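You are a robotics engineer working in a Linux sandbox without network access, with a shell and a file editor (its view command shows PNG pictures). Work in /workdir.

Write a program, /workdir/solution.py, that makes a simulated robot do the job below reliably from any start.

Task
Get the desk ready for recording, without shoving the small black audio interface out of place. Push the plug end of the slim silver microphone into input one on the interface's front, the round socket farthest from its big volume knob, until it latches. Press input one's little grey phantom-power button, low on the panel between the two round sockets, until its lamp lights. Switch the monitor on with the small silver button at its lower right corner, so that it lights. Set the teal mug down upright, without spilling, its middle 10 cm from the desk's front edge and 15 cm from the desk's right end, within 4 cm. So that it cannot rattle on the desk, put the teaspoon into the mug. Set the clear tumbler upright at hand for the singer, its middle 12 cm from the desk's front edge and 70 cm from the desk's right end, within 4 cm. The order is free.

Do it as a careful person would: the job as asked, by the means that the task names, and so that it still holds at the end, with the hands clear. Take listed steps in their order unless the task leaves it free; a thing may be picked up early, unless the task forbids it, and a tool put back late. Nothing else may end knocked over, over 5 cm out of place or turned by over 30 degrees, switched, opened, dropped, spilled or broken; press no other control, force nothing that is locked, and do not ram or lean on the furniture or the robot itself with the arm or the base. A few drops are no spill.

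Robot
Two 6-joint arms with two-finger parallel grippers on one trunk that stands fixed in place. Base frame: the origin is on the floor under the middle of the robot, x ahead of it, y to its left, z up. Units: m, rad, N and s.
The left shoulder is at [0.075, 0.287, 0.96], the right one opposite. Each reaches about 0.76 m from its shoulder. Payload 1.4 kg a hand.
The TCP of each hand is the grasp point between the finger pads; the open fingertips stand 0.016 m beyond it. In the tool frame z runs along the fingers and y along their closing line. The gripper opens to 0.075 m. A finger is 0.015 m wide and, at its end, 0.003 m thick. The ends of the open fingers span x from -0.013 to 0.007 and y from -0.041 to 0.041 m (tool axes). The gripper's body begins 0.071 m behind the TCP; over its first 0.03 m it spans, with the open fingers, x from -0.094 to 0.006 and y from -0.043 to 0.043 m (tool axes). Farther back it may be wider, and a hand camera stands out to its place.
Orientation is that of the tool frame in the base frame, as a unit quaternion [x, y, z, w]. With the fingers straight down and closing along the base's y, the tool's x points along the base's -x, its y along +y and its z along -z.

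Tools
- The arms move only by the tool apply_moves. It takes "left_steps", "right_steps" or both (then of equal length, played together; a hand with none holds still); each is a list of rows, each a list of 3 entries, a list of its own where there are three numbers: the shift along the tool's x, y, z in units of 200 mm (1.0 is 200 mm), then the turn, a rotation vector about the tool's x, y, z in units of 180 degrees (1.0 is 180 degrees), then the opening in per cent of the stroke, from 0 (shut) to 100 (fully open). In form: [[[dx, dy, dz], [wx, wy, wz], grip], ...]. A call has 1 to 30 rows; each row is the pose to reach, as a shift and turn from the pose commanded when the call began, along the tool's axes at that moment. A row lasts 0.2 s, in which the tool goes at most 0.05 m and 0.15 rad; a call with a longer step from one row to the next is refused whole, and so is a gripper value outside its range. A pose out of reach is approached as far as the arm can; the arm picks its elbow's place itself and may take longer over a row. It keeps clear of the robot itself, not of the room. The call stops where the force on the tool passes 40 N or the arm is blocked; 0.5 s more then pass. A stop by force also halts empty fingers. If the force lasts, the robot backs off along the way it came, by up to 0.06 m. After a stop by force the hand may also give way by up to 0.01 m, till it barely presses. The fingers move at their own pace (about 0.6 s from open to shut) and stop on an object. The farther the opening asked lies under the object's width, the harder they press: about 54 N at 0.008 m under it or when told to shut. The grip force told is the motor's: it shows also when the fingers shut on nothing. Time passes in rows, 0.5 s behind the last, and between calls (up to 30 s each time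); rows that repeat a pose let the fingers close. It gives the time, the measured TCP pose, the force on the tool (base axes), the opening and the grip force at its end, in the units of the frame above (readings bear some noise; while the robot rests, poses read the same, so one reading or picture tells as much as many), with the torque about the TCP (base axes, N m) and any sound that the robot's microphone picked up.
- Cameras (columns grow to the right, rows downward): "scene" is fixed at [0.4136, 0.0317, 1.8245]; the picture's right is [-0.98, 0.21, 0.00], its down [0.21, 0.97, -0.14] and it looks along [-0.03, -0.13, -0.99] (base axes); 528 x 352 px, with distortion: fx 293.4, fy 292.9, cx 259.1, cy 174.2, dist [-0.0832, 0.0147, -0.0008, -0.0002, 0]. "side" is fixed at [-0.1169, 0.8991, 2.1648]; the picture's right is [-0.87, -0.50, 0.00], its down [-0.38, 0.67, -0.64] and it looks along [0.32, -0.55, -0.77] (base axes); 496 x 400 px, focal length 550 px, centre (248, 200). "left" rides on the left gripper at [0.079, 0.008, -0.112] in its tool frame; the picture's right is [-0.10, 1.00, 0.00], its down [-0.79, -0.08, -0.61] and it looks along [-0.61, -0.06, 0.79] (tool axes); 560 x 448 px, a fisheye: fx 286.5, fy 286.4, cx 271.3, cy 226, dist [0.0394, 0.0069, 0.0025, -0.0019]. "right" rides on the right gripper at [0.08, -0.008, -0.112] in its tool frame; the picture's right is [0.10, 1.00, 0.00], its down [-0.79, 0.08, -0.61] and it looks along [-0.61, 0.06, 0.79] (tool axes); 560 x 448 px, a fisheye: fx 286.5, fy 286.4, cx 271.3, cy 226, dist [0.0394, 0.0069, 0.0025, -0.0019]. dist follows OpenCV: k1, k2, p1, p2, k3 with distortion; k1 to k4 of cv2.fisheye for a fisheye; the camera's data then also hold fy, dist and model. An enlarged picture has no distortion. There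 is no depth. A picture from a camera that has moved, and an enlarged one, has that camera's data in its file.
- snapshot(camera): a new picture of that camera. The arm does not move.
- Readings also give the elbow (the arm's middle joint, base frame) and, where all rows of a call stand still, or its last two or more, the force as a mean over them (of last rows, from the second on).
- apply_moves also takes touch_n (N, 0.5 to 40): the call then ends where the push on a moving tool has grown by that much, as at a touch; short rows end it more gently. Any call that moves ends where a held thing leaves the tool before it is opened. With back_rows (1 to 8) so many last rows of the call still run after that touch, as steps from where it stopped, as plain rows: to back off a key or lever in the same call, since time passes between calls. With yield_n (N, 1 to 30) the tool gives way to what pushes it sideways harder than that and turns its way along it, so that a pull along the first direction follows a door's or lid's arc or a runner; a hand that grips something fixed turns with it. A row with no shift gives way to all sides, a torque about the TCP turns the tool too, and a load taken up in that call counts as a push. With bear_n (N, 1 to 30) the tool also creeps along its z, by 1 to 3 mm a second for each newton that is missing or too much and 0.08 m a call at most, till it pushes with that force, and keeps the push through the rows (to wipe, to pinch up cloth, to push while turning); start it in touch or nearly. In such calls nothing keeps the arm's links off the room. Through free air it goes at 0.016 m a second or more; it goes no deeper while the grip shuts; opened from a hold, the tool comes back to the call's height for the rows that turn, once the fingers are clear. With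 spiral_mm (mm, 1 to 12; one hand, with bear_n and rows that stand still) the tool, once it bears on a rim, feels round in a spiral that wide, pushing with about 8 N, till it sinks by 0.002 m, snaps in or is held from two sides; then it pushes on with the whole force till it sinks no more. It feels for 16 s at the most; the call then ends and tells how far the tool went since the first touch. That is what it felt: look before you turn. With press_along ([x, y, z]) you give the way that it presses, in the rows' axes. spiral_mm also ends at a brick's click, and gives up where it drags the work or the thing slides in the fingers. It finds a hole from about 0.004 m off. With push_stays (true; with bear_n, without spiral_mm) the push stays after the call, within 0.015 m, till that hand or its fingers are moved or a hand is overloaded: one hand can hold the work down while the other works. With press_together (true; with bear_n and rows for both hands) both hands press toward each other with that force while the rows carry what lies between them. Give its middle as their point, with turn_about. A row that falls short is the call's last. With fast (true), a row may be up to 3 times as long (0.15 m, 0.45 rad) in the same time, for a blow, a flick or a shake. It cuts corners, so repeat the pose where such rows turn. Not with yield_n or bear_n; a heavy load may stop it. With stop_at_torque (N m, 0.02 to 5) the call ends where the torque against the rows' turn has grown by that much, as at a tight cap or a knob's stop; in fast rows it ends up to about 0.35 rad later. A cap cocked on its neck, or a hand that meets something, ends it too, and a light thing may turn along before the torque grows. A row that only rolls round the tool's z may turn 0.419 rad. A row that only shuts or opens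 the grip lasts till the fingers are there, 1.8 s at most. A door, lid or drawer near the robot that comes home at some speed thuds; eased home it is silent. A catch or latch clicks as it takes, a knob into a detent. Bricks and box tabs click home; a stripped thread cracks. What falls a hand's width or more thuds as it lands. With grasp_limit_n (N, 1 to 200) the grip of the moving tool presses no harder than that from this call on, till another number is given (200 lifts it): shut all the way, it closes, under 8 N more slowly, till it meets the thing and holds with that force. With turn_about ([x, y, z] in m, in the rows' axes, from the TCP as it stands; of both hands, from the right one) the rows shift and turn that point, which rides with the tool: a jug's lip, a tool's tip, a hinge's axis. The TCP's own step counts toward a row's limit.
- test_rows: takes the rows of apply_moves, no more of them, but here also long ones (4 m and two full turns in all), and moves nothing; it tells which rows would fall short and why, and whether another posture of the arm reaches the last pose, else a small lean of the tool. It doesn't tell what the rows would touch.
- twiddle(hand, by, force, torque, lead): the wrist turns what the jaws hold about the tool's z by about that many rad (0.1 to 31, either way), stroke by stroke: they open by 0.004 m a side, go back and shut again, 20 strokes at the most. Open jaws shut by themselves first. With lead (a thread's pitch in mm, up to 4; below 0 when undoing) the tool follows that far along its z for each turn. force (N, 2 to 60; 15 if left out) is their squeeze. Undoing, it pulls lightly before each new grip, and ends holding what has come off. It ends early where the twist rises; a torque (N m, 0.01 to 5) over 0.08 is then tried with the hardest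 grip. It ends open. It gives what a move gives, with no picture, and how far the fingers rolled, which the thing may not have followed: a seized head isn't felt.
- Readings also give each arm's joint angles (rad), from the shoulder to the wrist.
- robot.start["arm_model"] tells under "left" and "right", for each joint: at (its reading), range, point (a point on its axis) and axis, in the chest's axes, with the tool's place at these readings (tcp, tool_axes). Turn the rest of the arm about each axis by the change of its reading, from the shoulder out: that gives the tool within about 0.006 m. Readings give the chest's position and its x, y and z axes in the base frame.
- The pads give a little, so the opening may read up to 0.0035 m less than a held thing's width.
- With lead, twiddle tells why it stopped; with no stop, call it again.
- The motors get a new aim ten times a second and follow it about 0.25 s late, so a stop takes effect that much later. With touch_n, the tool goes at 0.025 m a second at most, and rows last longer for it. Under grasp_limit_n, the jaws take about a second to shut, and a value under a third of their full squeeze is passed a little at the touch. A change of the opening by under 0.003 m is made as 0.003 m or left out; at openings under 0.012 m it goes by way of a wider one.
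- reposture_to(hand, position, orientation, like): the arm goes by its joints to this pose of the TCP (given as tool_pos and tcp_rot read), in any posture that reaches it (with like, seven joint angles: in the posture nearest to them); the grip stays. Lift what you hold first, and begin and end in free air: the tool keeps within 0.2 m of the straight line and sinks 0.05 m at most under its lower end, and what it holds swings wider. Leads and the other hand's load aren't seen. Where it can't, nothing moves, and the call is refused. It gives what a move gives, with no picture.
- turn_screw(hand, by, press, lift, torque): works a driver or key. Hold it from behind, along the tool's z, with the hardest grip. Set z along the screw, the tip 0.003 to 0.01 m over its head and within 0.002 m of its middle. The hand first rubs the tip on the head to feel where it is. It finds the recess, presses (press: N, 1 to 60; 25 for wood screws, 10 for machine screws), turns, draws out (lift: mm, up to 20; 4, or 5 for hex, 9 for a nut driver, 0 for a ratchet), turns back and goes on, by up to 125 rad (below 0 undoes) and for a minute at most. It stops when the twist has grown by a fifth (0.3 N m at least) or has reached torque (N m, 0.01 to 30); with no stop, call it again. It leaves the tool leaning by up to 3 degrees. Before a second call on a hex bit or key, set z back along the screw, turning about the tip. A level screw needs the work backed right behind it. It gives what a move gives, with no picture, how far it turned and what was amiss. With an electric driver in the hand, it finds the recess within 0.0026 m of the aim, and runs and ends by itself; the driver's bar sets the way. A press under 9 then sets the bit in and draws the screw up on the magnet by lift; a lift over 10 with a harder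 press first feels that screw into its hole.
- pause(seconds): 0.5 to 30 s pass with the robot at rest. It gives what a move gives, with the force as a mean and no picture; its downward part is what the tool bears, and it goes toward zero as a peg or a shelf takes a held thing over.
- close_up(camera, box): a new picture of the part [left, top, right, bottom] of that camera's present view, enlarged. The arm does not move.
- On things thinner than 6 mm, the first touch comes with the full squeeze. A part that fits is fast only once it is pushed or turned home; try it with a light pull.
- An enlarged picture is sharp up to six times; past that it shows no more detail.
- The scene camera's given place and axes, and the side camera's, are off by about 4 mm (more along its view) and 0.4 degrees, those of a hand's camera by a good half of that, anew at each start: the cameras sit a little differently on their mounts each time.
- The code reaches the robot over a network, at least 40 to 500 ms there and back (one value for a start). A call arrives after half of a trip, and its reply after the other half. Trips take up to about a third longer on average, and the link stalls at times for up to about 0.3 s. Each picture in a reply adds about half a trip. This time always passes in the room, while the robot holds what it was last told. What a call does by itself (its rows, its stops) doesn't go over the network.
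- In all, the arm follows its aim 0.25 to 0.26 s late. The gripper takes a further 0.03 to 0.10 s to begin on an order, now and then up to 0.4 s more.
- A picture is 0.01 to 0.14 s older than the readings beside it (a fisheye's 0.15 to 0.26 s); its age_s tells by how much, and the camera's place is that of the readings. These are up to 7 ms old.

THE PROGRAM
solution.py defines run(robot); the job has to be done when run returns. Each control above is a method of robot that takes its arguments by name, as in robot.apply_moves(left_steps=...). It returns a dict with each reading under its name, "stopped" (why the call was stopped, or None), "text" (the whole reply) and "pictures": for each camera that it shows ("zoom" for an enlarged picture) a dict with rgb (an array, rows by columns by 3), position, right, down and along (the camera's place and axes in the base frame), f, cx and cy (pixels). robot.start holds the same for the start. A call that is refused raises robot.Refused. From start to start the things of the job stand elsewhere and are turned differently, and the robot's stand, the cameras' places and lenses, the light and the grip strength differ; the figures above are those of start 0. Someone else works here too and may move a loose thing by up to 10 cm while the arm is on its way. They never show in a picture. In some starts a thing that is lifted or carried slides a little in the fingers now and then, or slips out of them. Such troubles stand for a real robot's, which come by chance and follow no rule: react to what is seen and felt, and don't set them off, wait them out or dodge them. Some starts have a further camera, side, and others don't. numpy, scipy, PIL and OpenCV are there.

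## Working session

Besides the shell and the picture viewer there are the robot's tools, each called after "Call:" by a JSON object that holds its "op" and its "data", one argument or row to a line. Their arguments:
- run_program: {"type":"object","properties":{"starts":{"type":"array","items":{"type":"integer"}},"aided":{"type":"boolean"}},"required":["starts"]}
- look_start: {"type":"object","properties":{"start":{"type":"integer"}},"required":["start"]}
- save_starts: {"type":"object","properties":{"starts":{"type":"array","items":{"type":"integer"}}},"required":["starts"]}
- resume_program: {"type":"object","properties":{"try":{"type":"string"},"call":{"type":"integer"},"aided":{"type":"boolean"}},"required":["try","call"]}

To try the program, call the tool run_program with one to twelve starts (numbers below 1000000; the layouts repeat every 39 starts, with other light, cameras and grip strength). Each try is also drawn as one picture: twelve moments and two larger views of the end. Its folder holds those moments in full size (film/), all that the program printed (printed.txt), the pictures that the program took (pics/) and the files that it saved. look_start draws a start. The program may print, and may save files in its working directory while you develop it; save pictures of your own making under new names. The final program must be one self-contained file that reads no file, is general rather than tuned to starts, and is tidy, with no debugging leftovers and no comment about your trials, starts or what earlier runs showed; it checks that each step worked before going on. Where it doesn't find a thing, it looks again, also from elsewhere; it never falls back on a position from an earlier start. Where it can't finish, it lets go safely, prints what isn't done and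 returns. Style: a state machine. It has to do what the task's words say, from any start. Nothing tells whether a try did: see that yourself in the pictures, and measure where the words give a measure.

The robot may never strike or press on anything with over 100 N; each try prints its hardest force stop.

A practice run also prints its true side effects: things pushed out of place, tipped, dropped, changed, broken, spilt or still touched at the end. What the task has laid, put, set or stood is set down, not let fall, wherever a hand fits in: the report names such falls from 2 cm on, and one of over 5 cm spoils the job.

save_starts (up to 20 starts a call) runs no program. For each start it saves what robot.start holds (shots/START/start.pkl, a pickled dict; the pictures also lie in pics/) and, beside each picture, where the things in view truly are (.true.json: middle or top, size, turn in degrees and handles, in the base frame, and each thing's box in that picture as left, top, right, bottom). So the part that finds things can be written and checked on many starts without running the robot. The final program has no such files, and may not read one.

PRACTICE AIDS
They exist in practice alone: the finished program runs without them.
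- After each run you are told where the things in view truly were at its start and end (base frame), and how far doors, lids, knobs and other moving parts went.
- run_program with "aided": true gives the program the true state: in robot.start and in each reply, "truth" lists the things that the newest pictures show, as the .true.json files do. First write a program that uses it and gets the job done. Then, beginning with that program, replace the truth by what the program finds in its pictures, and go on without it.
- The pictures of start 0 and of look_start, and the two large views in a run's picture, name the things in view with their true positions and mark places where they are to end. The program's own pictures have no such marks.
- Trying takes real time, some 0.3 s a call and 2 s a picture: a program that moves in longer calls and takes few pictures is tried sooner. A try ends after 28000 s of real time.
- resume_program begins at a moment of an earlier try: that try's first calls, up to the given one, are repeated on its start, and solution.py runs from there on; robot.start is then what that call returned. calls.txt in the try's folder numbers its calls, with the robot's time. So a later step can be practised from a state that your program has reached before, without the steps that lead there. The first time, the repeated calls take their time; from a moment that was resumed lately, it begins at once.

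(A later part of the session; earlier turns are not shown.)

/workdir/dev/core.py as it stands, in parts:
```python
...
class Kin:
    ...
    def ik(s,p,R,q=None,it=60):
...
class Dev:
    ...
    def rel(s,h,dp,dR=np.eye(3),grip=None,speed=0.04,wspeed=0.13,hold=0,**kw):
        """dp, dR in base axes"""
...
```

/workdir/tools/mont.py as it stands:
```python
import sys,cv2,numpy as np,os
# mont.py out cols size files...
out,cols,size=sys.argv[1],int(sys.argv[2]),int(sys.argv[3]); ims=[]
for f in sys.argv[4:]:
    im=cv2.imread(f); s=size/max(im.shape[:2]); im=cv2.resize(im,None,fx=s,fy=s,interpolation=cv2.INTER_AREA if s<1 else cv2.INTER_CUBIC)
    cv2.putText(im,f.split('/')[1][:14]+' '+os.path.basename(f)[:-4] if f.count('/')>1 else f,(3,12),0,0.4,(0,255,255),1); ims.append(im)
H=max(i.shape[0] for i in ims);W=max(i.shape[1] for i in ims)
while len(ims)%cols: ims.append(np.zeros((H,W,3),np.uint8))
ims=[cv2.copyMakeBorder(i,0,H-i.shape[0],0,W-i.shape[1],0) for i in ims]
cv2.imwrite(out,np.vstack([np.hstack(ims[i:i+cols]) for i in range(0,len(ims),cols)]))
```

View /workdir/view/a.png

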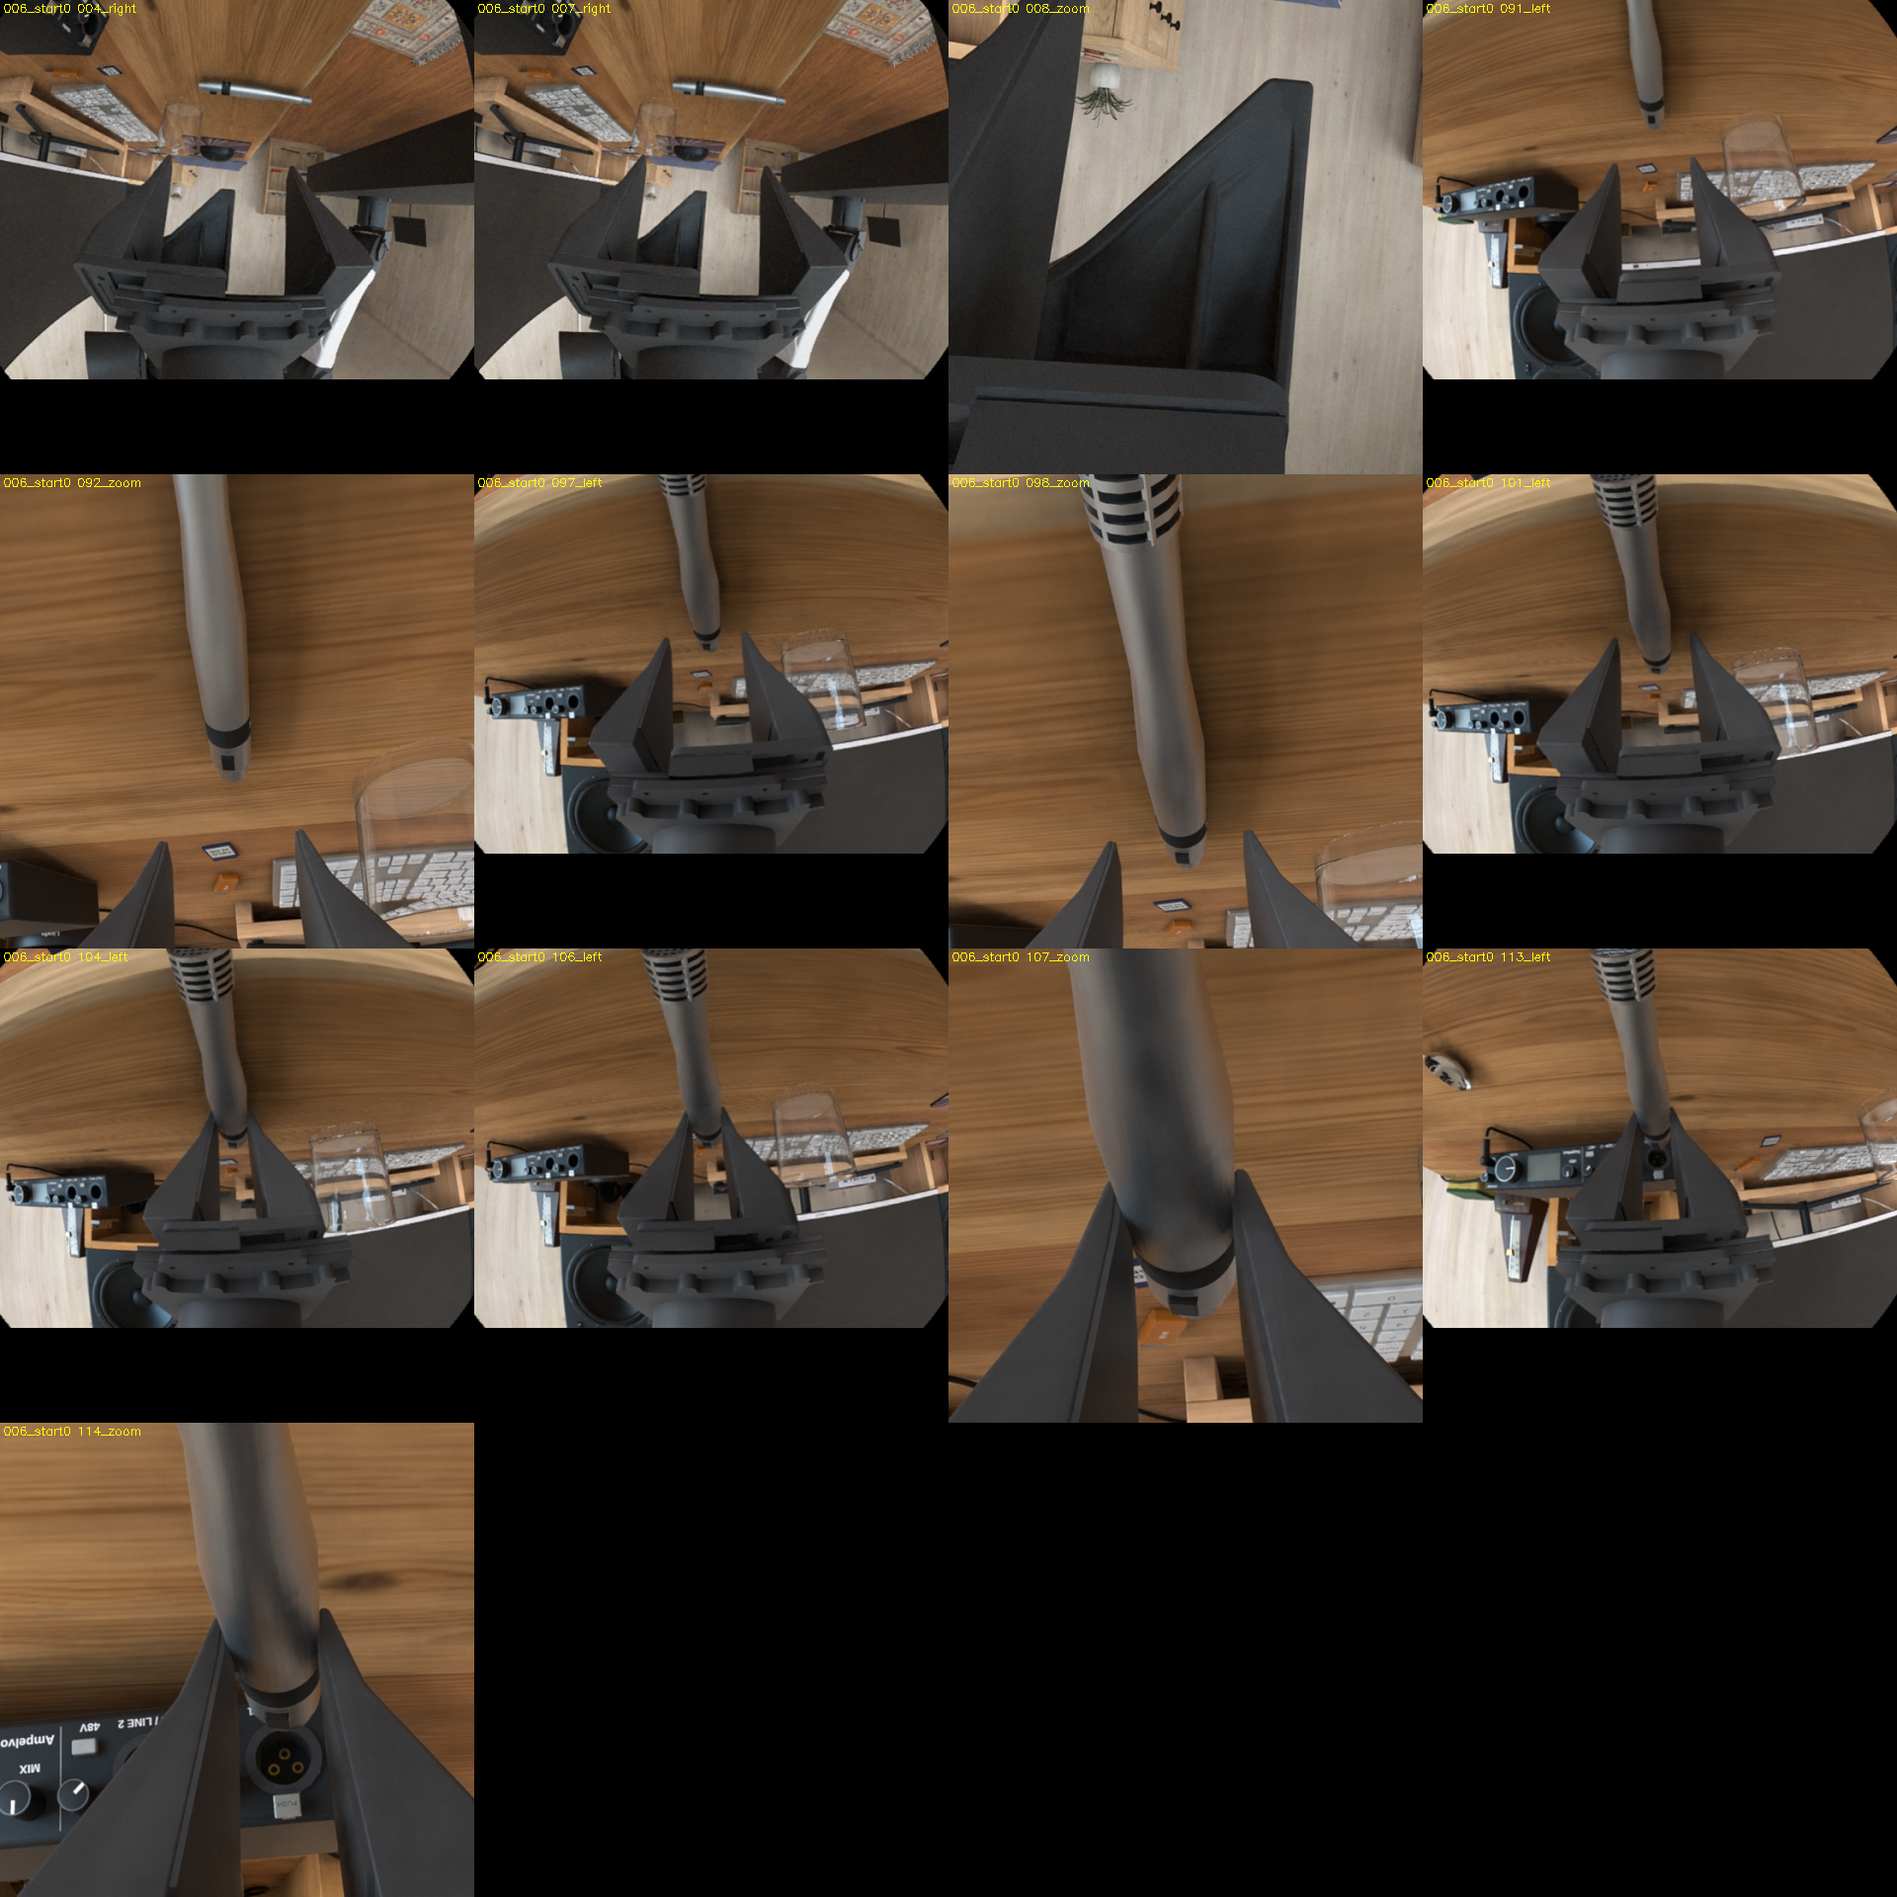

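```bash
cd /workdir; cat > dev/a4.py <<'E'
import sys; sys.path.insert(0,'/workdir/dev')
from core import *
L=pickle.load(open(f'/workdir/runs/006_start0/log.pkl','rb'))
K=Kin(L[0][2]['arm_model']['left'])
qp=None;D=[]
for name,k,r in L[8:76]:
    if 'cmd' not in r or r['cmd'][0]!='left': continue
    q=np.array(r['left_joint angles'])[[0,1,3,4,5,6]]
    pm=np.array(r['left_tool_pos']);Rm=Rot.from_quat(r['left_tcp_rot']).as_matrix()
    qm,_=K.ik(pm,Rm,q); qc,_=K.ik(r['cmd'][1],r['cmd'][2],q)
    if qp is not None: D.append((qm-qp,qc-qm,q-qq,qc-qp,qm-q))
    qp=qm;qq=q
D=np.array(D)*1e3
print('qm-q',D[:,4].mean(0),D[:,4].std(0))
for j in range(6):
    o=np.argsort(D[:,3,j]); print('joint',j,'(lead before, moved):',' '.join('%.0f:%.0f'%(D[i,3,j],D[i,0,j]) for i in o))
E
python3 dev/a4.py
```

```text
qm-q [-0.1664  0.2617  0.2507 -0.415   0.0731 -0.4032] [0.7042 0.7955 1.4353 1.8908 0.9448 0.9987]
joint 0 (lead before, moved): -327:-320 -39:-33 -31:-30 -23:-20 -8:-8 -7:-4 -7:-4 -6:-2 -6:-2 -6:-3 -5:-2 -5:-3 -4:-1 -4:-4 -4:-0 -3:-2 -3:-3 -3:-3 -3:-2 -3:-2 -3:-0 -2:2 -2:1 -2:-1 -2:1 -2:0 -1:1 -0:0 -0:1 -0:-1 0:0 0:4 0:0 0:-1 1:0 2:0 2:2 2:-1 2:1 3:-1 3:2 4:0 4:1 4:0 4:2 4:4 4:0 4:3 5:-0 5:0 5:1 6:0 6:0 6:1 6:0 9:4 10:7 17:16 27:27 32:26 34:31
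joint 1 (lead before, moved): -482:-471 -50:-39 -43:-24 -24:-7 -20:-7 -19:-4 -18:-4 -17:-5 -17:0 -16:-0 -16:0 -15:-2 -15:-0 -15:-0 -14:1 -14:-2 -13:0 -13:-0 -13:0 -12:0 -12:-1 -11:1 -10:1 -10:-0 -9:-1 -9:-2 -9:-1 -9:-1 -7:1 -7:1 -6:-1 -6:0 -6:2 -4:-1 -3:-3 -2:-2 -2:1 -1:1 1:-1 4:-0 5:0 5:1 6:2 7:3 9:0 9:0 10:1 10:1 13:0 13:1 13:2 13:0 13:0 14:3 15:2 15:0 20:8 21:6 30:17 38:26 48:33
joint 2 (lead before, moved): -112:-97 -72:-64 -64:-53 -22:-17 -21:-6 -16:-6 -16:-12 -15:-0 -15:-1 -15:-6 -14:0 -14:-5 -13:-2 -12:-9 -12:-0 -12:-4 -11:0 -11:-6 -11:-0 -11:-3 -11:1 -11:1 -9:0 -9:0 -9:-5 -8:-4 -7:-5 -7:-4 -2:-0 -2:-1 -2:-1 1:-0 1:-0 2:-1 4:-0 5:-1 5:1 6:5 7:0 7:2 7:10 8:-0 8:4 8:2 8:5 8:-0 9:0 9:4 9:7 10:1 11:2 11:6 11:6 13:7 14:12 32:23 39:38 46:46 62:52 96:89 714:708
joint 3 (lead before, moved): -326:-320 -102:-97 -40:-30 -27:-26 -23:-23 -15:-18 -13:-2 -13:-1 -12:-3 -11:-10 -11:-5 -10:-5 -10:-10 -9:-5 -9:-2 -9:-1 -9:0 -9:-9 -9:-3 -8:0 -7:-11 -7:0 -7:-1 -7:2 -7:-6 -7:0 -6:0 -6:-1 -6:-2 -5:-12 -5:0 1:1 1:2 3:8 6:5 6:4 6:0 7:6 8:6 8:-2 8:0 8:0 8:1 9:9 9:9 10:-1 10:16 10:0 10:0 11:14 12:9 14:8 15:0 15:7 15:1 15:0 16:7 16:12 36:28 48:41 99:83
joint 4 (lead before, moved): -163:-154 -21:-16 -14:-11 -12:-7 -11:-3 -10:-5 -9:-4 -8:-3 -8:-6 -8:-4 -8:-1 -6:-4 -5:-6 -3:-1 -3:-1 -3:-2 -1:-1 -1:1 -0:0 1:0 1:0 1:-3 1:3 2:1 3:0 3:-1 3:0 3:0 4:1 5:1 6:-0 6:0 6:1 6:-2 6:1 6:2 6:5 6:0 6:-0 6:0 7:1 7:0 7:3 7:0 7:1 7:2 7:1 8:0 8:3 8:1 8:2 8:1 9:0 9:0 9:2 9:0 10:2 13:9 18:17 18:9 20:14
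joint 5 (lead before, moved): -296:-288 -33:-27 -27:-25 -21:-20 -13:-9 -11:-2 -10:-6 -10:-4 -10:-6 -9:-5 -9:-5 -9:-7 -8:-2 -7:-1 -7:-6 -6:-7 -5:-2 -5:-1 -5:-0 -4:-4 -4:0 -4:0 -4:-2 -2:-2 -2:1 -2:-1 -2:-1 -1:-2 -1:1 -0:-1 1:3 1:1 1:2 2:-2 2:1 2:0 2:1 3:4 4:1 4:-2 5:7 5:0 5:1 6:4 6:0 7:0 7:0 7:0 7:7 7:7 8:6 8:7 10:0 10:0 10:7 10:0 10:3 19:12 29:30 33:27 34:24
```

```bash
cd /workdir
mkdir -p src; cat > src/10_geometry.py <<'E'
import cv2
import numpy as np
from scipy.optimize import least_squares
from scipy.spatial.transform import Rotation

# ---------------------------------------------------------------- geometry

EX, EY, EZ = np.eye(3)


def unit(v):
    v = np.asarray(v, float)
    return v / np.maximum(np.linalg.norm(v, axis=-1, keepdims=True), 1e-12)


def turn(vector):
    """Rotation matrix of a rotation vector."""
    return cv2.Rodrigues(np.asarray(vector, float))[0]


def turn_of(matrix):
    """Rotation vector of a rotation matrix."""
    return Rotation.from_matrix(matrix).as_rotvec()


def squared_up(matrix):
    u, _, vt = np.linalg.svd(matrix)
    return u @ vt


def heading(angle):
    return np.array([np.cos(angle), np.sin(angle), 0.0])


def bearing(v):
    return float(np.arctan2(v[1], v[0]))


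def wrap(angle):
    return (angle + np.pi) % (2 * np.pi) - np.pi


def flat_distance(a, b):
    return float(np.hypot(a[0] - b[0], a[1] - b[1]))


def tool_turn(yaw, pitch, roll=0.0):
    """Fingers down, leant forward by pitch, swung by yaw and rolled about their length."""
    return turn(EZ * yaw) @ turn(-EY * pitch) @ np.diag([-1.0, 1.0, -1.0]) @ turn(EZ * roll)


class Pose:
    """A rigid transform: place p and axes R (as columns)."""

    def __init__(self, p, R):
        self.p, self.R = np.array(p, float), np.array(R, float)

    def __call__(self, points):
        return np.asarray(points, float) @ self.R.T + self.p

    def __matmul__(self, other):
        return Pose(self(other.p), self.R @ other.R)

    def inverse(self):
        return Pose(-self.p @ self.R, self.R.T)

    def shifted(self, shift):
        return Pose(self.p + shift, self.R)

    def nudged(self, change):
        """Shifted by change[:3] and turned about its own origin by change[3:], in outer axes."""
        return Pose(self.p + change[:3], turn(change[3:]) @ self.R)

    def toward(self, other, share):
        swing = turn_of(other.R @ self.R.T)
        return self.nudged(np.r_[other.p - self.p, swing] * share)

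    def gap(self, other):
        """Distance and angle to another pose."""
        return np.linalg.norm(other.p - self.p), np.linalg.norm(turn_of(other.R @ self.R.T))


class Picture:
    """A picture with its camera; shift corrects the camera's place along its own axes."""

    def __init__(self, data, shift=(0.0, 0.0, 0.0)):
        axes = squared_up(np.array([data["right"], data["down"], data["along"]], float).T)
        self.pose = Pose(np.asarray(data["position"]) + axes @ shift, axes)
        self.rgb = np.ascontiguousarray(data["rgb"])
        self.size = np.array(self.rgb.shape[1::-1])
        self.focal = np.array([data["f"], data.get("fy", data["f"])], float)
        self.centre = np.array([data["cx"], data["cy"]], float) - 0.5
        self.model, self.dist = data.get("model"), data.get("dist")

    def _distort(self, q):
        if self.model == "fisheye":
            r = np.hypot(q[..., 0], q[..., 1]) + 1e-12
            t = np.arctan2(r, q[..., 2])
            bend = np.polyval(np.r_[self.dist[::-1], 1.0], np.minimum(t * t, 2.0))
            return q[..., :2] * (t * bend / r)[..., None]
        xy = q[..., :2] / np.maximum(q[..., 2:], 1e-3)
        if self.model is None:
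            return xy
        k1, k2, p1, p2, k3 = self.dist
        x, y = xy[..., 0], xy[..., 1]
        r2 = np.minimum(x * x + y * y, 2.0)
        gain = 1 + r2 * (k1 + r2 * (k2 + r2 * k3))
        return np.stack([x * gain + 2 * p1 * x * y + p2 * (r2 + 2 * x * x),
                         y * gain + 2 * p2 * x * y + p1 * (r2 + 2 * y * y)], -1)

    def pixel(self, points):
        q = (np.asarray(points, float) - self.pose.p) @ self.pose.R
        return self._distort(q) * self.focal + self.centre

    def ray(self, pixels):
        want = (np.asarray(pixels, float) - self.centre) / self.focal
        guess = want.copy()
        for _ in range(12):
            r = np.linalg.norm(guess, axis=-1, keepdims=True)
            if self.model == "fisheye":
                q = np.concatenate([guess * np.sinc(r / np.pi), np.cos(r)], -1)
            else:
                q = np.concatenate([guess, np.ones_like(r)], -1)
            guess = guess + want - self._distort(q)
        return unit(q) @ self.pose.R.T

    def on_plane(self, pixels, point, normal=EZ):
        rays = self.ray(pixels)
        return self.pose.p + rays * (np.dot(point - self.pose.p, normal) / (rays @ normal))[..., None]

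    def holds(self, pixels, margin=1.0):
        return np.all((pixels >= margin) & (pixels <= self.size - 1 - margin), axis=-1)

    def sample(self, pixels, image=None):
        """The picture's values, or another layer's, at a 2-D array of pixels."""
        pixels = np.asarray(pixels, np.float32)
        return cv2.remap(self.rgb if image is None else image, pixels[..., 0], pixels[..., 1],
                         cv2.INTER_LINEAR, borderMode=cv2.BORDER_REPLICATE)


E
cat > src/20_arm.py <<'E'
# ---------------------------------------------------------------- arms

JOINTS = [0, 1, 3, 4, 5, 6]
STIFFNESS = np.array([80.0, 80.0, 80.0, 10.0, 10.0, 10.0])       # N m / rad
FRICTION_LAG = np.array([3.0, 13.0, 8.0, 6.0, 6.0, 4.0]) * 1e-3  # rad a sliding joint trails by
STROKE = 0.075
ROW_TIME = 0.2


class Setback(Exception):
    """A step did not work out; the state machine decides what comes next."""


class Chain:
    """Forward and inverse kinematics of one arm."""

    def __init__(self, model, chest):
        self.rest = np.array(model["at"])[JOINTS]
        self.low, self.high = np.array(model["range"])[JOINTS].T
        self.points = chest(np.array(model["point"])[JOINTS])
        self.axes = unit(np.array(model["axis"])[JOINTS]) @ chest.R.T
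        self.tool = chest @ Pose(model["tcp"], squared_up(np.array(model["tool_axes"]).T))
        self.base = self.points[0]

    def links(self, q):
        """The tool's pose, and a point on and the direction of each joint's axis."""
        R, t, points, axes = np.eye(3), np.zeros(3), [], []
        for point, axis, angle in zip(self.points, self.axes, q - self.rest):
            points.append(R @ point + t)
            axes.append(R @ axis)
            R = R @ turn(axis * angle)
            t = points[-1] - R @ point
        return Pose(t, R) @ self.tool, np.array(points), np.array(axes)

    def forward(self, q):
        return self.links(q)[0]

    def give(self, q, force, at):
        """How far the joints' aims must lead for the tool to push with force at a point."""
        _, points, axes = self.links(q)
        return np.cross(axes, at - points) @ force / STIFFNESS

    def solve(self, pose, seed=None, margin=0.0):
        """Joint angles for a pose, or None where the arm cannot take it."""
        if seed is None:
            swing = (bearing(pose.p - self.base) - bearing(self.tool.p - self.base)) * self.axes[0, 2]
            seed = np.array([self.rest[0] + swing, 0.6, 1.5, 0.5, 1.57, 0.0])
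        q = np.array(seed, float)
        for _ in range(40):
            tool, points, axes = self.links(q)
            miss = np.r_[pose.p - tool.p, 0.2 * turn_of(pose.R @ tool.R.T)]
            if miss @ miss < 1e-10:
                return q
            jac = np.vstack([np.cross(axes, tool.p - points).T, 0.2 * axes.T])
            step = jac.T @ np.linalg.solve(jac @ jac.T + 1e-5 * np.eye(6), miss)
            q = np.clip(q + step * min(1.0, 0.4 / np.abs(step).max()), self.low + margin, self.high - margin)
        return q if miss @ miss < 1e-6 else None


class Arm:
    """One arm. It keeps track of the commanded pose, which the soft joints trail."""

    def __init__(self, rig, side):
        self.rig, self.side = rig, side
        self.sign = 1.0 if side == "left" else -1.0
        start = rig.reply
        chest = Pose(start["chest position"], squared_up(np.array(start["chest axes"]).T))
        self.chain = Chain(start["arm_model"][side], chest)
        self.aim = self.pose
        self.opening = self.width
        self.sliding = np.zeros(6)          # the way each joint last slid
        self.camera_shift = np.zeros(3)

    def reading(self, name):
        return self.rig.reply[f"{self.side}_{name}"]

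    @property
    def pose(self):
        return Pose(self.reading("tool_pos"), Rotation.from_quat(self.reading("tcp_rot")).as_matrix())

    @property
    def width(self):
        return float(self.reading("gripper_width"))

    @property
    def force(self):
        return np.array(self.rig.reply.get(f"{self.side}_mean force", self.reading("wrist_force")), float)

    @property
    def joints(self):
        read = np.array(self.reading("joint angles"))[JOINTS]
        solved = self.chain.solve(self.pose, read)
        return read if solved is None or np.abs(solved - read).max() > 0.02 else solved

    def solve(self, pose, seed=None):
        q = self.chain.solve(pose, self.joints if seed is None else seed)
        if q is None:
            q = self.chain.solve(pose)
        if q is None:
            raise Setback(f"the {self.side} arm cannot reach {np.round(pose.p, 2)}")
        return q

    def play(self, poses, **options):
        """Command one pose a row. Tells why the arm stopped early, or None."""
        before = self.joints
        stopped = None
        for first in range(0, len(poses), 30):
            chunk = poses[first:first + 30]
            back = self.aim.inverse()
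            grip = float(np.clip(100 * self.opening / STROKE, 0, 100))
            rows = [[(step.p / 0.2).tolist(), (turn_of(step.R) / np.pi).tolist(), grip]
                    for step in (back @ pose for pose in chunk)]
            stopped = self.rig.call("apply_moves", **{f"{self.side}_steps": rows}, **options)["stopped"]
            self.aim = self.pose if stopped else chunk[-1]
            if stopped:
                break
        moved = self.joints - before
        self.sliding = np.where(np.abs(moved) > 0.003, np.sign(moved), self.sliding) * (not stopped)
        return stopped

    def run(self, path, speed, spin=0.55, rest=0, **options):
        """Follow a dense list of poses from the commanded one on, easing in and out."""
        path = [self.aim] + list(path)
        times = [max(d / speed, a / spin) for d, a in (u.gap(v) for u, v in zip(path, path[1:]))]
        clock = np.r_[0.0, np.cumsum(np.maximum(times, 1e-6))]
        ramp = 2 if clock[-1] > 3 * ROW_TIME else 0
        pace = np.convolve(np.ones(int(np.ceil(clock[-1] / ROW_TIME))), np.ones(ramp + 1))
        poses = []
        for place in np.interp(np.cumsum(pace) / pace.sum() * clock[-1], clock, np.arange(len(path))):
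            i = min(int(place), len(path) - 2)
            poses.append(path[i].toward(path[i + 1], place - i))
        return self.play(poses + poses[-1:] * rest, **options)

    def glide(self, *poses, speed=0.15, **options):
        """Straight lines through free air."""
        stopped = self.run(poses, speed, **options)
        if stopped:
            raise Setback(f"the {self.side} arm was stopped on its way")

    def joint_path(self, start, end):
        count = int(np.abs(end - start).max() / 0.08) + 1
        return [self.chain.forward(start + (end - start) * (i + 1) / count) for i in range(count)]

    def lead(self):
        """How far the joints' aims lie ahead of the joints."""
        q = self.joints
        aim = self.chain.solve(self.aim, q)
        return np.zeros(6) if aim is None else aim - q

    def step_to(self, pose, speed=0.05, **options):
        """A short, exact move: the present lead is kept, and friction is allowed for."""
        q = self.joints
        target = self.solve(pose, q)
        way = np.where(np.abs(target - q) > 0.002, np.sign(target - q), self.sliding)
        aim = target + self.lead() + (way - self.sliding) * FRICTION_LAG
        self.glide(self.chain.forward(np.clip(aim, self.chain.low, self.chain.high)), speed=speed, **options)
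        self.sliding = way

    def grip(self, opening, **options):
        self.opening = opening
        self.play([self.aim] * 2, **options)


class Rig:
    """The robot: its last readings, both arms and the cameras."""

    def __init__(self, robot):
        self.robot, self.reply = robot, robot.start
        self.cameras = {name: data for name, data in robot.start["pictures"].items()}
        self.left, self.right = Arm(self, "left"), Arm(self, "right")

    def call(self, name, **arguments):
        reply = getattr(self.robot, name)(**arguments)
        if "left_tool_pos" in reply:
            self.reply = reply
        return reply


E
cat > dev/logger.py <<'E'
import pickle
class _Logged:
    def __init__(s,robot): s._r=robot; s.start=robot.start; s.Refused=robot.Refused; s.log=[('start',{},robot.start)]; s.n=0
    def __getattr__(s,name):
        f=getattr(s._r,name)
        def g(**k):
            r=f(**k); s.n+=1; s.log.append((name,k,r)); return r
        return g
def truth(r): return {t['name']:t for t in r.get('truth',[])}
np.set_printoptions(precision=4, suppress=True, linewidth=200)
D=np.radians
def run(robot):
    lr=_Logged(robot)
    try: main(lr)
    finally: pickle.dump(lr.log,open('log.pkl','wb'))
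E
cat > dev/reach.py <<'E'
import pickle
exec(open('/workdir/src/10_geometry.py').read()+open('/workdir/src/20_arm.py').read())
np.set_printoptions(precision=3, suppress=True, linewidth=200); D=np.radians
d=pickle.load(open('/workdir/shots/11/start.pkl','rb'))
class R: start=d
rig=Rig(R); C=rig.left.chain
print('monitor: max x of tip')
for roll in (0,-45,-90,45,90):
  for pitch in (60,70,80,90):
    Rm=tool_turn(D(-12),D(pitch),D(roll)); best=None
    for x in np.arange(0.76,0.87,0.003):
        q=C.solve(Pose(np.array([x,0.135,0.868])-Rm@[0,0,0.016],Rm))
        if q is not None: best=(round(x,3),q)
    print(roll,pitch,best)
print('48V')
for b in ([0.432,0.053],[0.432,0.003],[0.582,0.003],[0.532,-0.047]):
  for yaw in (6,-9,-24):
   for roll in (-90,90):
    Rm=tool_turn(D(yaw),D(60),D(roll)); print(b,yaw,roll,Rm[:,0],C.solve(Pose(np.r_[b,0.762]-Rm@[0,0,0.016],Rm)),rig.right.chain.solve(Pose(np.r_[b,0.762]-Rm@[0,0,0.016],Rm)))
E
python3 dev/reach.py
```

```text
monitor: max x of tip
0 60 (np.float64(0.772), array([0.232, 1.426, 0.241, 0.427, 1.59 , 0.011]))
0 70 (np.float64(0.802), array([0.221, 1.45 , 0.339, 0.13 , 1.582, 0.004]))
0 80 (np.float64(0.823), array([ 0.214,  1.539,  0.321, -0.115,  1.575,  0.001]))
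0 90 (np.float64(0.832), array([ 0.211,  1.605,  0.361, -0.395,  1.572,  0.   ]))
-45 60 (np.float64(0.778), array([0.177, 1.364, 0.412, 0.319, 1.543, 0.769]))
-45 70 (np.float64(0.808), array([0.168, 1.541, 0.204, 0.175, 1.532, 0.771]))
-45 80 (np.float64(0.823), array([ 0.163,  1.523,  0.405, -0.182,  1.525,  0.777]))
-45 90 (np.float64(0.829), array([ 0.16 ,  1.608,  0.406, -0.444,  1.522,  0.785]))
-90 60 (np.float64(0.796), array([0.15 , 1.421, 0.402, 0.272, 1.519, 1.541]))
-90 70 (np.float64(0.817), array([0.143, 1.517, 0.367, 0.036, 1.509, 1.548]))
-90 80 (np.float64(0.826), array([ 0.14 ,  1.588,  0.394, -0.236,  1.503,  1.559]))
-90 90 (np.float64(0.826), array([ 0.14 ,  1.771,  0.197, -0.397,  1.502,  1.571]))
45 60 (np.float64(0.778), array([ 0.282,  1.401,  0.335,  0.359,  1.634, -0.749]))
45 70 (np.float64(0.805), array([ 0.272,  1.443,  0.402,  0.075,  1.629, -0.764]))
45 80 (np.float64(0.823), array([ 0.265,  1.53 ,  0.391, -0.175,  1.626, -0.776]))
45 90 (np.float64(0.829), array([ 0.263,  1.612,  0.399, -0.44 ,  1.625, -0.785]))
90 60 (np.float64(0.796), array([ 0.297,  1.462,  0.319,  0.315,  1.647, -1.527]))
90 70 (np.float64(0.817), array([ 0.289,  1.539,  0.322,  0.06 ,  1.645, -1.544]))
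90 80 (np.float64(0.826), array([ 0.286,  1.596,  0.377, -0.227,  1.646, -1.558]))
90 90 (np.float64(0.826), array([ 0.286,  1.795,  0.146, -0.37 ,  1.646, -1.571]))
48V
[0.432, 0.053] 6 -90 [ 0.105 -0.995 -0.   ] None [ 1.066  0.96   1.804 -0.404  2.36  -0.95 ]
[0.432, 0.053] 6 90 [-0.105  0.995 -0.   ] [ 0.95   0.844  2.076 -0.486  2.424 -0.848] None
[0.432, 0.053] -9 -90 [-0.156 -0.988 -0.   ] [ 0.676  0.79   2.526 -1.158  2.015  1.849] [ 1.084  1.074  1.466  0.09   2.531 -0.601]
[0.432, 0.053] -9 90 [ 0.156  0.988 -0.   ] [ 0.904  0.811  2.295 -0.869  2.2   -1.137] None
[0.432, 0.053] -24 -90 [-0.407 -0.914 -0.   ] [ 0.526  0.808  2.538 -1.248  1.664  1.625] [ 1.078  1.331  0.87   0.812  2.613 -0.148]
[0.432, 0.053] -24 90 [ 0.407  0.914 -0.   ] [ 0.816  0.807  2.444 -1.121  1.912 -1.364] None
[0.432, 0.003] 6 -90 [ 0.105 -0.995 -0.   ] None [ 1.004  0.879  2.034 -0.594  2.315 -1.01 ]
[0.432, 0.003] 6 90 [-0.105  0.995 -0.   ] [ 1.02   0.923  1.849 -0.272  2.467 -0.763] [ 0.835  0.801  2.344 -0.915  2.187  1.992]
[0.432, 0.003] -9 -90 [-0.156 -0.988 -0.   ] [ 0.798  0.801  2.382 -0.988  2.116  1.928] [ 1.03   0.955  1.754 -0.143  2.503 -0.68 ]
[0.432, 0.003] -9 90 [ 0.156  0.988 -0.   ] [ 0.986  0.861  2.103 -0.687  2.263 -1.072] None
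[0.432, 0.003] -24 -90 [-0.407 -0.914 -0.   ] [ 0.665  0.817  2.421 -1.131  1.783  1.696] [ 1.028  1.118  1.33   0.483  2.605 -0.244]
[0.432, 0.003] -24 90 [ 0.407  0.914 -0.   ] [ 0.915  0.835  2.279 -0.962  1.996 -1.306] None
[0.582, 0.003] 6 -90 [ 0.105 -0.995 -0.   ] [ 0.642  1.002  1.745 -0.51   2.2    2.005] [ 0.742  1.101  1.523 -0.431  2.112 -1.216]
[0.582, 0.003] 6 90 [-0.105  0.995 -0.   ] [ 0.768  1.174  1.321 -0.192  2.296 -1.033] [ 0.581  0.994  1.805 -0.652  1.979  1.823]
[0.582, 0.003] -9 -90 [-0.156 -0.988 -0.   ] [ 0.55   0.986  1.833 -0.689  1.909  1.775] [ 0.783  1.218  1.211 -0.084  2.345 -0.971]
[0.582, 0.003] -9 90 [ 0.156  0.988 -0.   ] [ 0.721  1.074  1.595 -0.499  2.052 -1.264] None
[0.582, 0.003] -24 -90 [-0.407 -0.914 -0.   ] [ 0.453  0.995  1.824 -0.725  1.6    1.588] [ 0.8    1.527  0.504  0.573  2.52  -0.634]
[0.582, 0.003] -24 90 [ 0.407  0.914 -0.   ] [ 0.649  1.018  1.759 -0.672  1.77  -1.454] None
[0.532, -0.047] 6 -90 [ 0.105 -0.995 -0.   ] None [ 0.735  0.941  1.924 -0.674  2.106 -1.221]
[0.532, -0.047] 6 90 [-0.105  0.995 -0.   ] [ 0.905  1.19   1.26  -0.053  2.394 -0.898] [ 0.543  0.875  2.15  -0.887  1.947  1.801]
[0.532, -0.047] -9 -90 [-0.156 -0.988 -0.   ] [ 0.712  0.96   1.884 -0.677  2.045  1.872] [ 0.783  1.009  1.69  -0.354  2.345 -0.971]
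[0.532, -0.047] -9 90 [ 0.156  0.988 -0.   ] [ 0.869  1.073  1.58  -0.43   2.172 -1.163] [ 0.648  0.878  2.062 -0.675  2.245  2.05 ]
[0.532, -0.047] -24 -90 [-0.407 -0.914 -0.   ] [ 0.612  0.96   1.916 -0.774  1.738  1.668] [ 0.802  1.138  1.33   0.138  2.521 -0.631]
[0.532, -0.047] -24 90 [ 0.407  0.914 -0.   ] [ 0.806  1.007  1.779 -0.657  1.904 -1.37 ] None
```

```bash
cd /workdir; python3 - <<'E'
s=open('src/20_arm.py').read()
s=s.replace('''        self.camera_shift = np.zeros(3)
''','''        self.mount = self.pose.inverse() @ Picture(start["pictures"][side]).pose
        self.camera_shift = np.zeros(3)
''')
s=s.replace('''        self.cameras = {name: data for name, data in robot.start["pictures"].items()}
        self.left, self.right = Arm(self, "left"), Arm(self, "right")
''','''        self.left, self.right = Arm(self, "left"), Arm(self, "right")
        self.arms = {"left": self.left, "right": self.right}
''')
s=s.rstrip()+'''

    def lens(self, camera):
        """A camera as it stands now, for working out where things will show."""
        lens = Picture(self.robot.start["pictures"][camera])
        if camera in self.arms:
            lens.pose = self.arms[camera].pose @ self.arms[camera].mount
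        return lens

    def _picture(self, camera, data):
        return Picture(data, self.arms[camera].camera_shift if camera in self.arms else np.zeros(3))

    def snapshot(self, camera):
        return self._picture(camera, self.call("snapshot", camera=camera)["pictures"][camera])

    def close_up(self, camera, points, radius=0.0):
        """An enlarged picture that takes in these points and so much room around them."""
        lens = self.lens(camera)
        around = np.vstack([lens.pose.R.T[:2], -lens.pose.R.T[:2]]) * radius
        pixels = lens.pixel(np.reshape(points, (-1, 1, 3)) + around).reshape(-1, 2)
        low, high = np.maximum(pixels.min(0), 0), np.minimum(pixels.max(0), lens.size)
        if np.any(high - low < 8):
            raise Setback(f"the {camera} camera does not cover {np.round(np.mean(np.atleast_2d(points), 0), 2)}")
        box = [int(v) for v in np.r_[np.floor(low), np.ceil(high)]]
        return self._picture(camera, self.call("close_up", camera=camera, box=box)["pictures"]["zoom"])


'''
open('src/20_arm.py','w').write(s)
E
cat > dev/e4.py <<'E'
def swing(arm,pose,**k):
    arm.glide(*arm.joint_path(arm.solve(arm.aim),arm.solve(pose)),speed=0.22,**k)
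def main(robot):
    rig=Rig(robot); T=truth(robot.start); L,R=rig.left,rig.right
    def tag(t): robot.log[-1][2]['tag']=t
    o=np.array(T['desk front']['top'])-[0.385,0.25,0.728]
    for a in (L,R):
        p=Pose([0.10,a.sign*0.72,1.02],tool_turn(a.sign*D(80),D(25)))
        rig.call('reposture_to',hand=a.side,position=a.pose.p.tolist(),orientation=Rotation.from_matrix(a.pose.R).as_quat().tolist()); a.aim=a.pose
        swing(a,p)
    rig.snapshot('scene'); tag('scene')
    T.update(truth(robot.log[-1][2]))
    P={k:np.array(T[n]['centre']) for k,n in dict(mug='mug',spoon='teaspoon',tum='tumbler',mic='condenser microphone',box='audio interface').items()}
    for k,p in P.items(): rig.close_up('scene',p,0.14); tag('scene_'+k)
    s=P['spoon']; yaw=bearing(s-R.chain.base)
    swing(R,Pose(np.r_[s[:2],0.93],tool_turn(yaw,0)))
    R.glide(Pose(np.r_[s[:2],0.85],tool_turn(yaw,0)),rest=1); rig.snapshot('right'); tag('spoon_wide'); rig.close_up('right',s,0.09); tag('spoon')
    R.glide(Pose(np.r_[s[:2],0.93],tool_turn(yaw,0)))
    m=P['mug']; yaw=bearing(m-R.chain.base)
    swing(R,Pose(np.r_[m[:2],0.89],tool_turn(yaw,D(20))),rest=1); rig.snapshot('right'); tag('mug_wide'); rig.close_up('right',m+[0,0,0.02],0.085); tag('mug')
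    R.glide(Pose(np.r_[m[:2],0.95],tool_turn(yaw,D(20))))
    swing(R,Pose([0.2,-0.6,1.0],tool_turn(-1,D(20))))
    m=P['tum']; yaw=bearing(m-L.chain.base)
    swing(L,Pose(np.r_[m[:2],0.95],tool_turn(yaw,D(30))))
    L.glide(Pose(np.r_[m[:2],0.89],tool_turn(yaw,D(20))),rest=1); rig.snapshot('left'); tag('tum_wide'); rig.close_up('left',m+[0,0,0.02],0.085); tag('tum')
    m=P['mic']
    L.glide(Pose(np.r_[m[:2],0.92],tool_turn(0,0)),Pose(m+[0.06,0,0.11],tool_turn(0,D(0))),rest=1); rig.close_up('left',m,0.1); tag('mic_top')
    L.glide(Pose(m+[0.0,0,0.17],tool_turn(0,D(20))))
    b=o+[0.721,0.135,0.868]
    for back in (0.13,0.06):
        Rm=tool_turn(D(-14),D(80),D(-90)); p=Pose(b-Rm@[0,0,0.016+back]+[0,0,0.02*(back>0.1)],Rm)
        if back>0.1: swing(L,p.shifted([-0.02,0,0.04]))
        L.glide(p,rest=1); rig.snapshot('left'); tag('mon_wide'); rig.close_up('left',b,0.06); tag('mon')
    L.glide(p.shifted([-0.1,0,0.06]))
    b=o+[0.482,0.003,0.762]; Rm=tool_turn(D(-12),D(60),D(-80)); p=Pose(b-Rm@[0,0,0.016]+[-0.04,0,0.01],Rm)
    L.opening=0
    swing(L,p.shifted([0,0,0.13])); L.glide(p,rest=1); rig.snapshot('left'); tag('48_wide'); rig.close_up('left',b+[0,-0.02,0.005],0.06); tag('48')
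E
cat src/10*.py src/20*.py dev/logger.py dev/e4.py > solution.py
```

```text
(no output)
```

Call:
{"op": "run_program", "data": {
  "starts": [0,11],
  "aided": true
}}

```text
start 0: the program ran to its end; ended at 58 s after 39 calls; force stops 0; side effects: none; picture: runs/007_start0/film.png
truly, at the start (base frame, m): audio interface middle [0.555, -0.057, 0.761], turned -84.0 degrees; mug middle [0.394, -0.339, 0.775], turned 103.0 degrees; desk front top [0.385, 0.25, 0.728], turned -90.0 degrees; teaspoon middle [0.336, -0.147, 0.735], turned 14.0 degrees; tumbler middle [0.449, 0.307, 0.774], turned -91.0 degrees; condenser microphone middle [0.332, 0.2, 0.738], turned -90.0 degrees; input one gain knob middle [0.48, 0.003, 0.78], turned to 0.0 degrees (shut 0.0, open 270.0); input two gain knob middle [0.484, -0.04, 0.781], turned to 0.0 degrees (shut 0.0, open 270.0); monitor mix knob middle [0.487, -0.059, 0.78], turned to 135.0 degrees (shut 0.0, open 270.0); main volume knob middle [0.492, -0.129, 0.776], turned to 45.0 degrees (shut 0.0, open 270.0); memory card middle [0.546, 0.182, 0.729], turned -78.0 degrees; headphone volume knob middle [0.497, -0.158, 0.783], turned to 0.0 degrees (shut 0.0, open 270.0); headphone plug middle [0.502, -0.158, 0.755], turned -84.0 degrees
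truly, at the end (base frame, m): audio interface middle [0.555, -0.057, 0.761], turned -84.0 degrees; input one phantom power button middle [0.482, 0.003, 0.762], slid to -0.0 (shut 0.0, open 0.002); mug middle [0.394, -0.339, 0.775], turned 103.0 degrees; desk front top [0.385, 0.25, 0.728], turned -90.0 degrees; teaspoon middle [0.336, -0.147, 0.735], turned 14.0 degrees; tumbler middle [0.449, 0.307, 0.774], turned -91.0 degrees; input one gain knob middle [0.48, 0.003, 0.78], turned to 0.0 degrees (shut 0.0, open 270.0); input one release tab middle [0.48, 0.024, 0.787], turned to -0.0 degrees (shut 0.0, open 30.0); input two release tab middle [0.484, -0.018, 0.788], turned to -0.0 degrees (shut 0.0, open 30.0); input two gain knob middle [0.484, -0.04, 0.781], turned to 0.0 degrees (shut 0.0, open 270.0); input two phantom power button middle [0.486, -0.04, 0.763], slid to -0.0 (shut 0.0, open 0.002); monitor mix knob middle [0.487, -0.059, 0.78], turned to 135.0 degrees (shut 0.0, open 270.0); main volume knob middle [0.492, -0.129, 0.776], turned to 45.0 degrees (shut 0.0, open 270.0); headphone volume knob middle [0.497, -0.158, 0.783], turned to 0.0 degrees (shut 0.0, open 270.0); headphone plug middle [0.502, -0.158, 0.755], turned -84.0 degrees; condenser microphone middle [0.332, 0.2, 0.738], turned -90.0 degrees
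truly, parts that move: input one gain knob turns from 0 (shut) to 270 (open) degrees: 0 at the start, 0 to 0 on the way, 0 at the end; input two gain knob turns from 0 (shut) to 270 (open) degrees: 0 at the start, 0 to 0 on the way, 0 at the end; monitor mix knob turns from 0 (shut) to 270 (open) degrees: 135 at the start, 135 to 135 on the way, 135 at the end; main volume knob turns from 0 (shut) to 270 (open) degrees: 45 at the start, 45 to 45 on the way, 45 at the end; headphone volume knob turns from 0 (shut) to 270 (open) degrees: 0 at the start, 0 to 0 on the way, 0 at the end; left mouse button slides from 0 (shut) to 1 (open) mm: -0 at the start, -0 to -0 on the way, -0 at the end; scroll wheel turns from 0 (shut) to 360 (open) degrees: 0 at the start, 0 to 0 on the way, 0 at the end; right mouse button slides from 0 (shut) to 1 (open) mm: -0 at the start, -0 to -0 on the way, -0 at the end

start 11: the program ran to its end; ended at 54 s after 39 calls; force stops 0; side effects: none; picture: runs/007_start11/film.png
truly, at the start (base frame, m): audio interface middle [0.655, -0.057, 0.761], turned -84.0 degrees; mug middle [0.424, -0.318, 0.775], turned 165.0 degrees; desk front top [0.485, 0.25, 0.728], turned -90.0 degrees; teaspoon middle [0.413, -0.222, 0.735], turned 11.0 degrees; tumbler middle [0.526, 0.374, 0.774], turned 73.0 degrees; condenser microphone middle [0.432, 0.2, 0.738], turned -90.0 degrees; headphone volume knob middle [0.597, -0.158, 0.783], turned to 0.0 degrees (shut 0.0, open 270.0); main volume knob middle [0.592, -0.129, 0.776], turned to 45.0 degrees (shut 0.0, open 270.0); monitor mix knob middle [0.587, -0.059, 0.78], turned to 135.0 degrees (shut 0.0, open 270.0); input two gain knob middle [0.584, -0.04, 0.781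], turned to 0.0 degrees (shut 0.0, open 270.0); headphone plug middle [0.602, -0.158, 0.755], turned -84.0 degrees; input one gain knob middle [0.58, 0.003, 0.78], turned to 0.0 degrees (shut 0.0, open 270.0)
truly, at the end (base frame, m): audio interface middle [0.655, -0.057, 0.761], turned -84.0 degrees; input one phantom power button middle [0.582, 0.003, 0.762], slid to -0.0 (shut 0.0, open 0.002); mug middle [0.424, -0.318, 0.775], turned 165.0 degrees; desk front top [0.485, 0.25, 0.728], turned -90.0 degrees; teaspoon middle [0.413, -0.222, 0.735], turned 11.0 degrees; tumbler middle [0.526, 0.374, 0.774], turned 73.0 degrees; input one gain knob middle [0.58, 0.003, 0.78], turned to 0.0 degrees (shut 0.0, open 270.0); input one release tab middle [0.58, 0.024, 0.787], turned to -0.0 degrees (shut 0.0, open 30.0); input two release tab middle [0.584, -0.018, 0.788], turned to -0.0 degrees (shut 0.0, open 30.0); input two gain knob middle [0.584, -0.04, 0.781], turned to 0.0 degrees (shut 0.0, open 270.0); input two phantom power button middle [0.586, -0.04, 0.763], slid to -0.0 (shut 0.0, open 0.002); monitor mix knob middle [0.587, -0.059, 0.78], turned to 135.0 degrees (shut 0.0, open 270.0); main volume knob middle [0.592, -0.129, 0.776], turned to 45.0 degrees (shut 0.0, open 270.0); headphone volume knob middle [0.597, -0.158, 0.783], turned to 0.0 degrees (shut 0.0, open 270.0); headphone plug middle [0.602, -0.158, 0.755], turned -84.0 degrees; condenser microphone middle [0.432, 0.2, 0.738], turned -90.0 degrees
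truly, parts that move: headphone volume knob turns from 0 (shut) to 270 (open) degrees: 0 at the start, 0 to 0 on the way, 0 at the end; main volume knob turns from 0 (shut) to 270 (open) degrees: 45 at the start, 45 to 45 on the way, 45 at the end; monitor mix knob turns from 0 (shut) to 270 (open) degrees: 135 at the start, 135 to 135 on the way, 135 at the end; input two gain knob turns from 0 (shut) to 270 (open) degrees: 0 at the start, 0 to 0 on the way, 0 at the end; input one gain knob turns from 0 (shut) to 270 (open) degrees: 0 at the start, 0 to 0 on the way, 0 at the end; input two release tab turns from 0 (shut) to 30 (open) degrees: -0 at the start, -0 to -0 on the way, -0 at the end; input one release tab turns from 0 (shut) to 30 (open) degrees: -0 at the start, -0 to -0 on the way, -0 at the end; monitor power button slides from 0 (shut) to 2 (open) mm: -0 at the start, -0 to -0 on the way, -0 at the end
```

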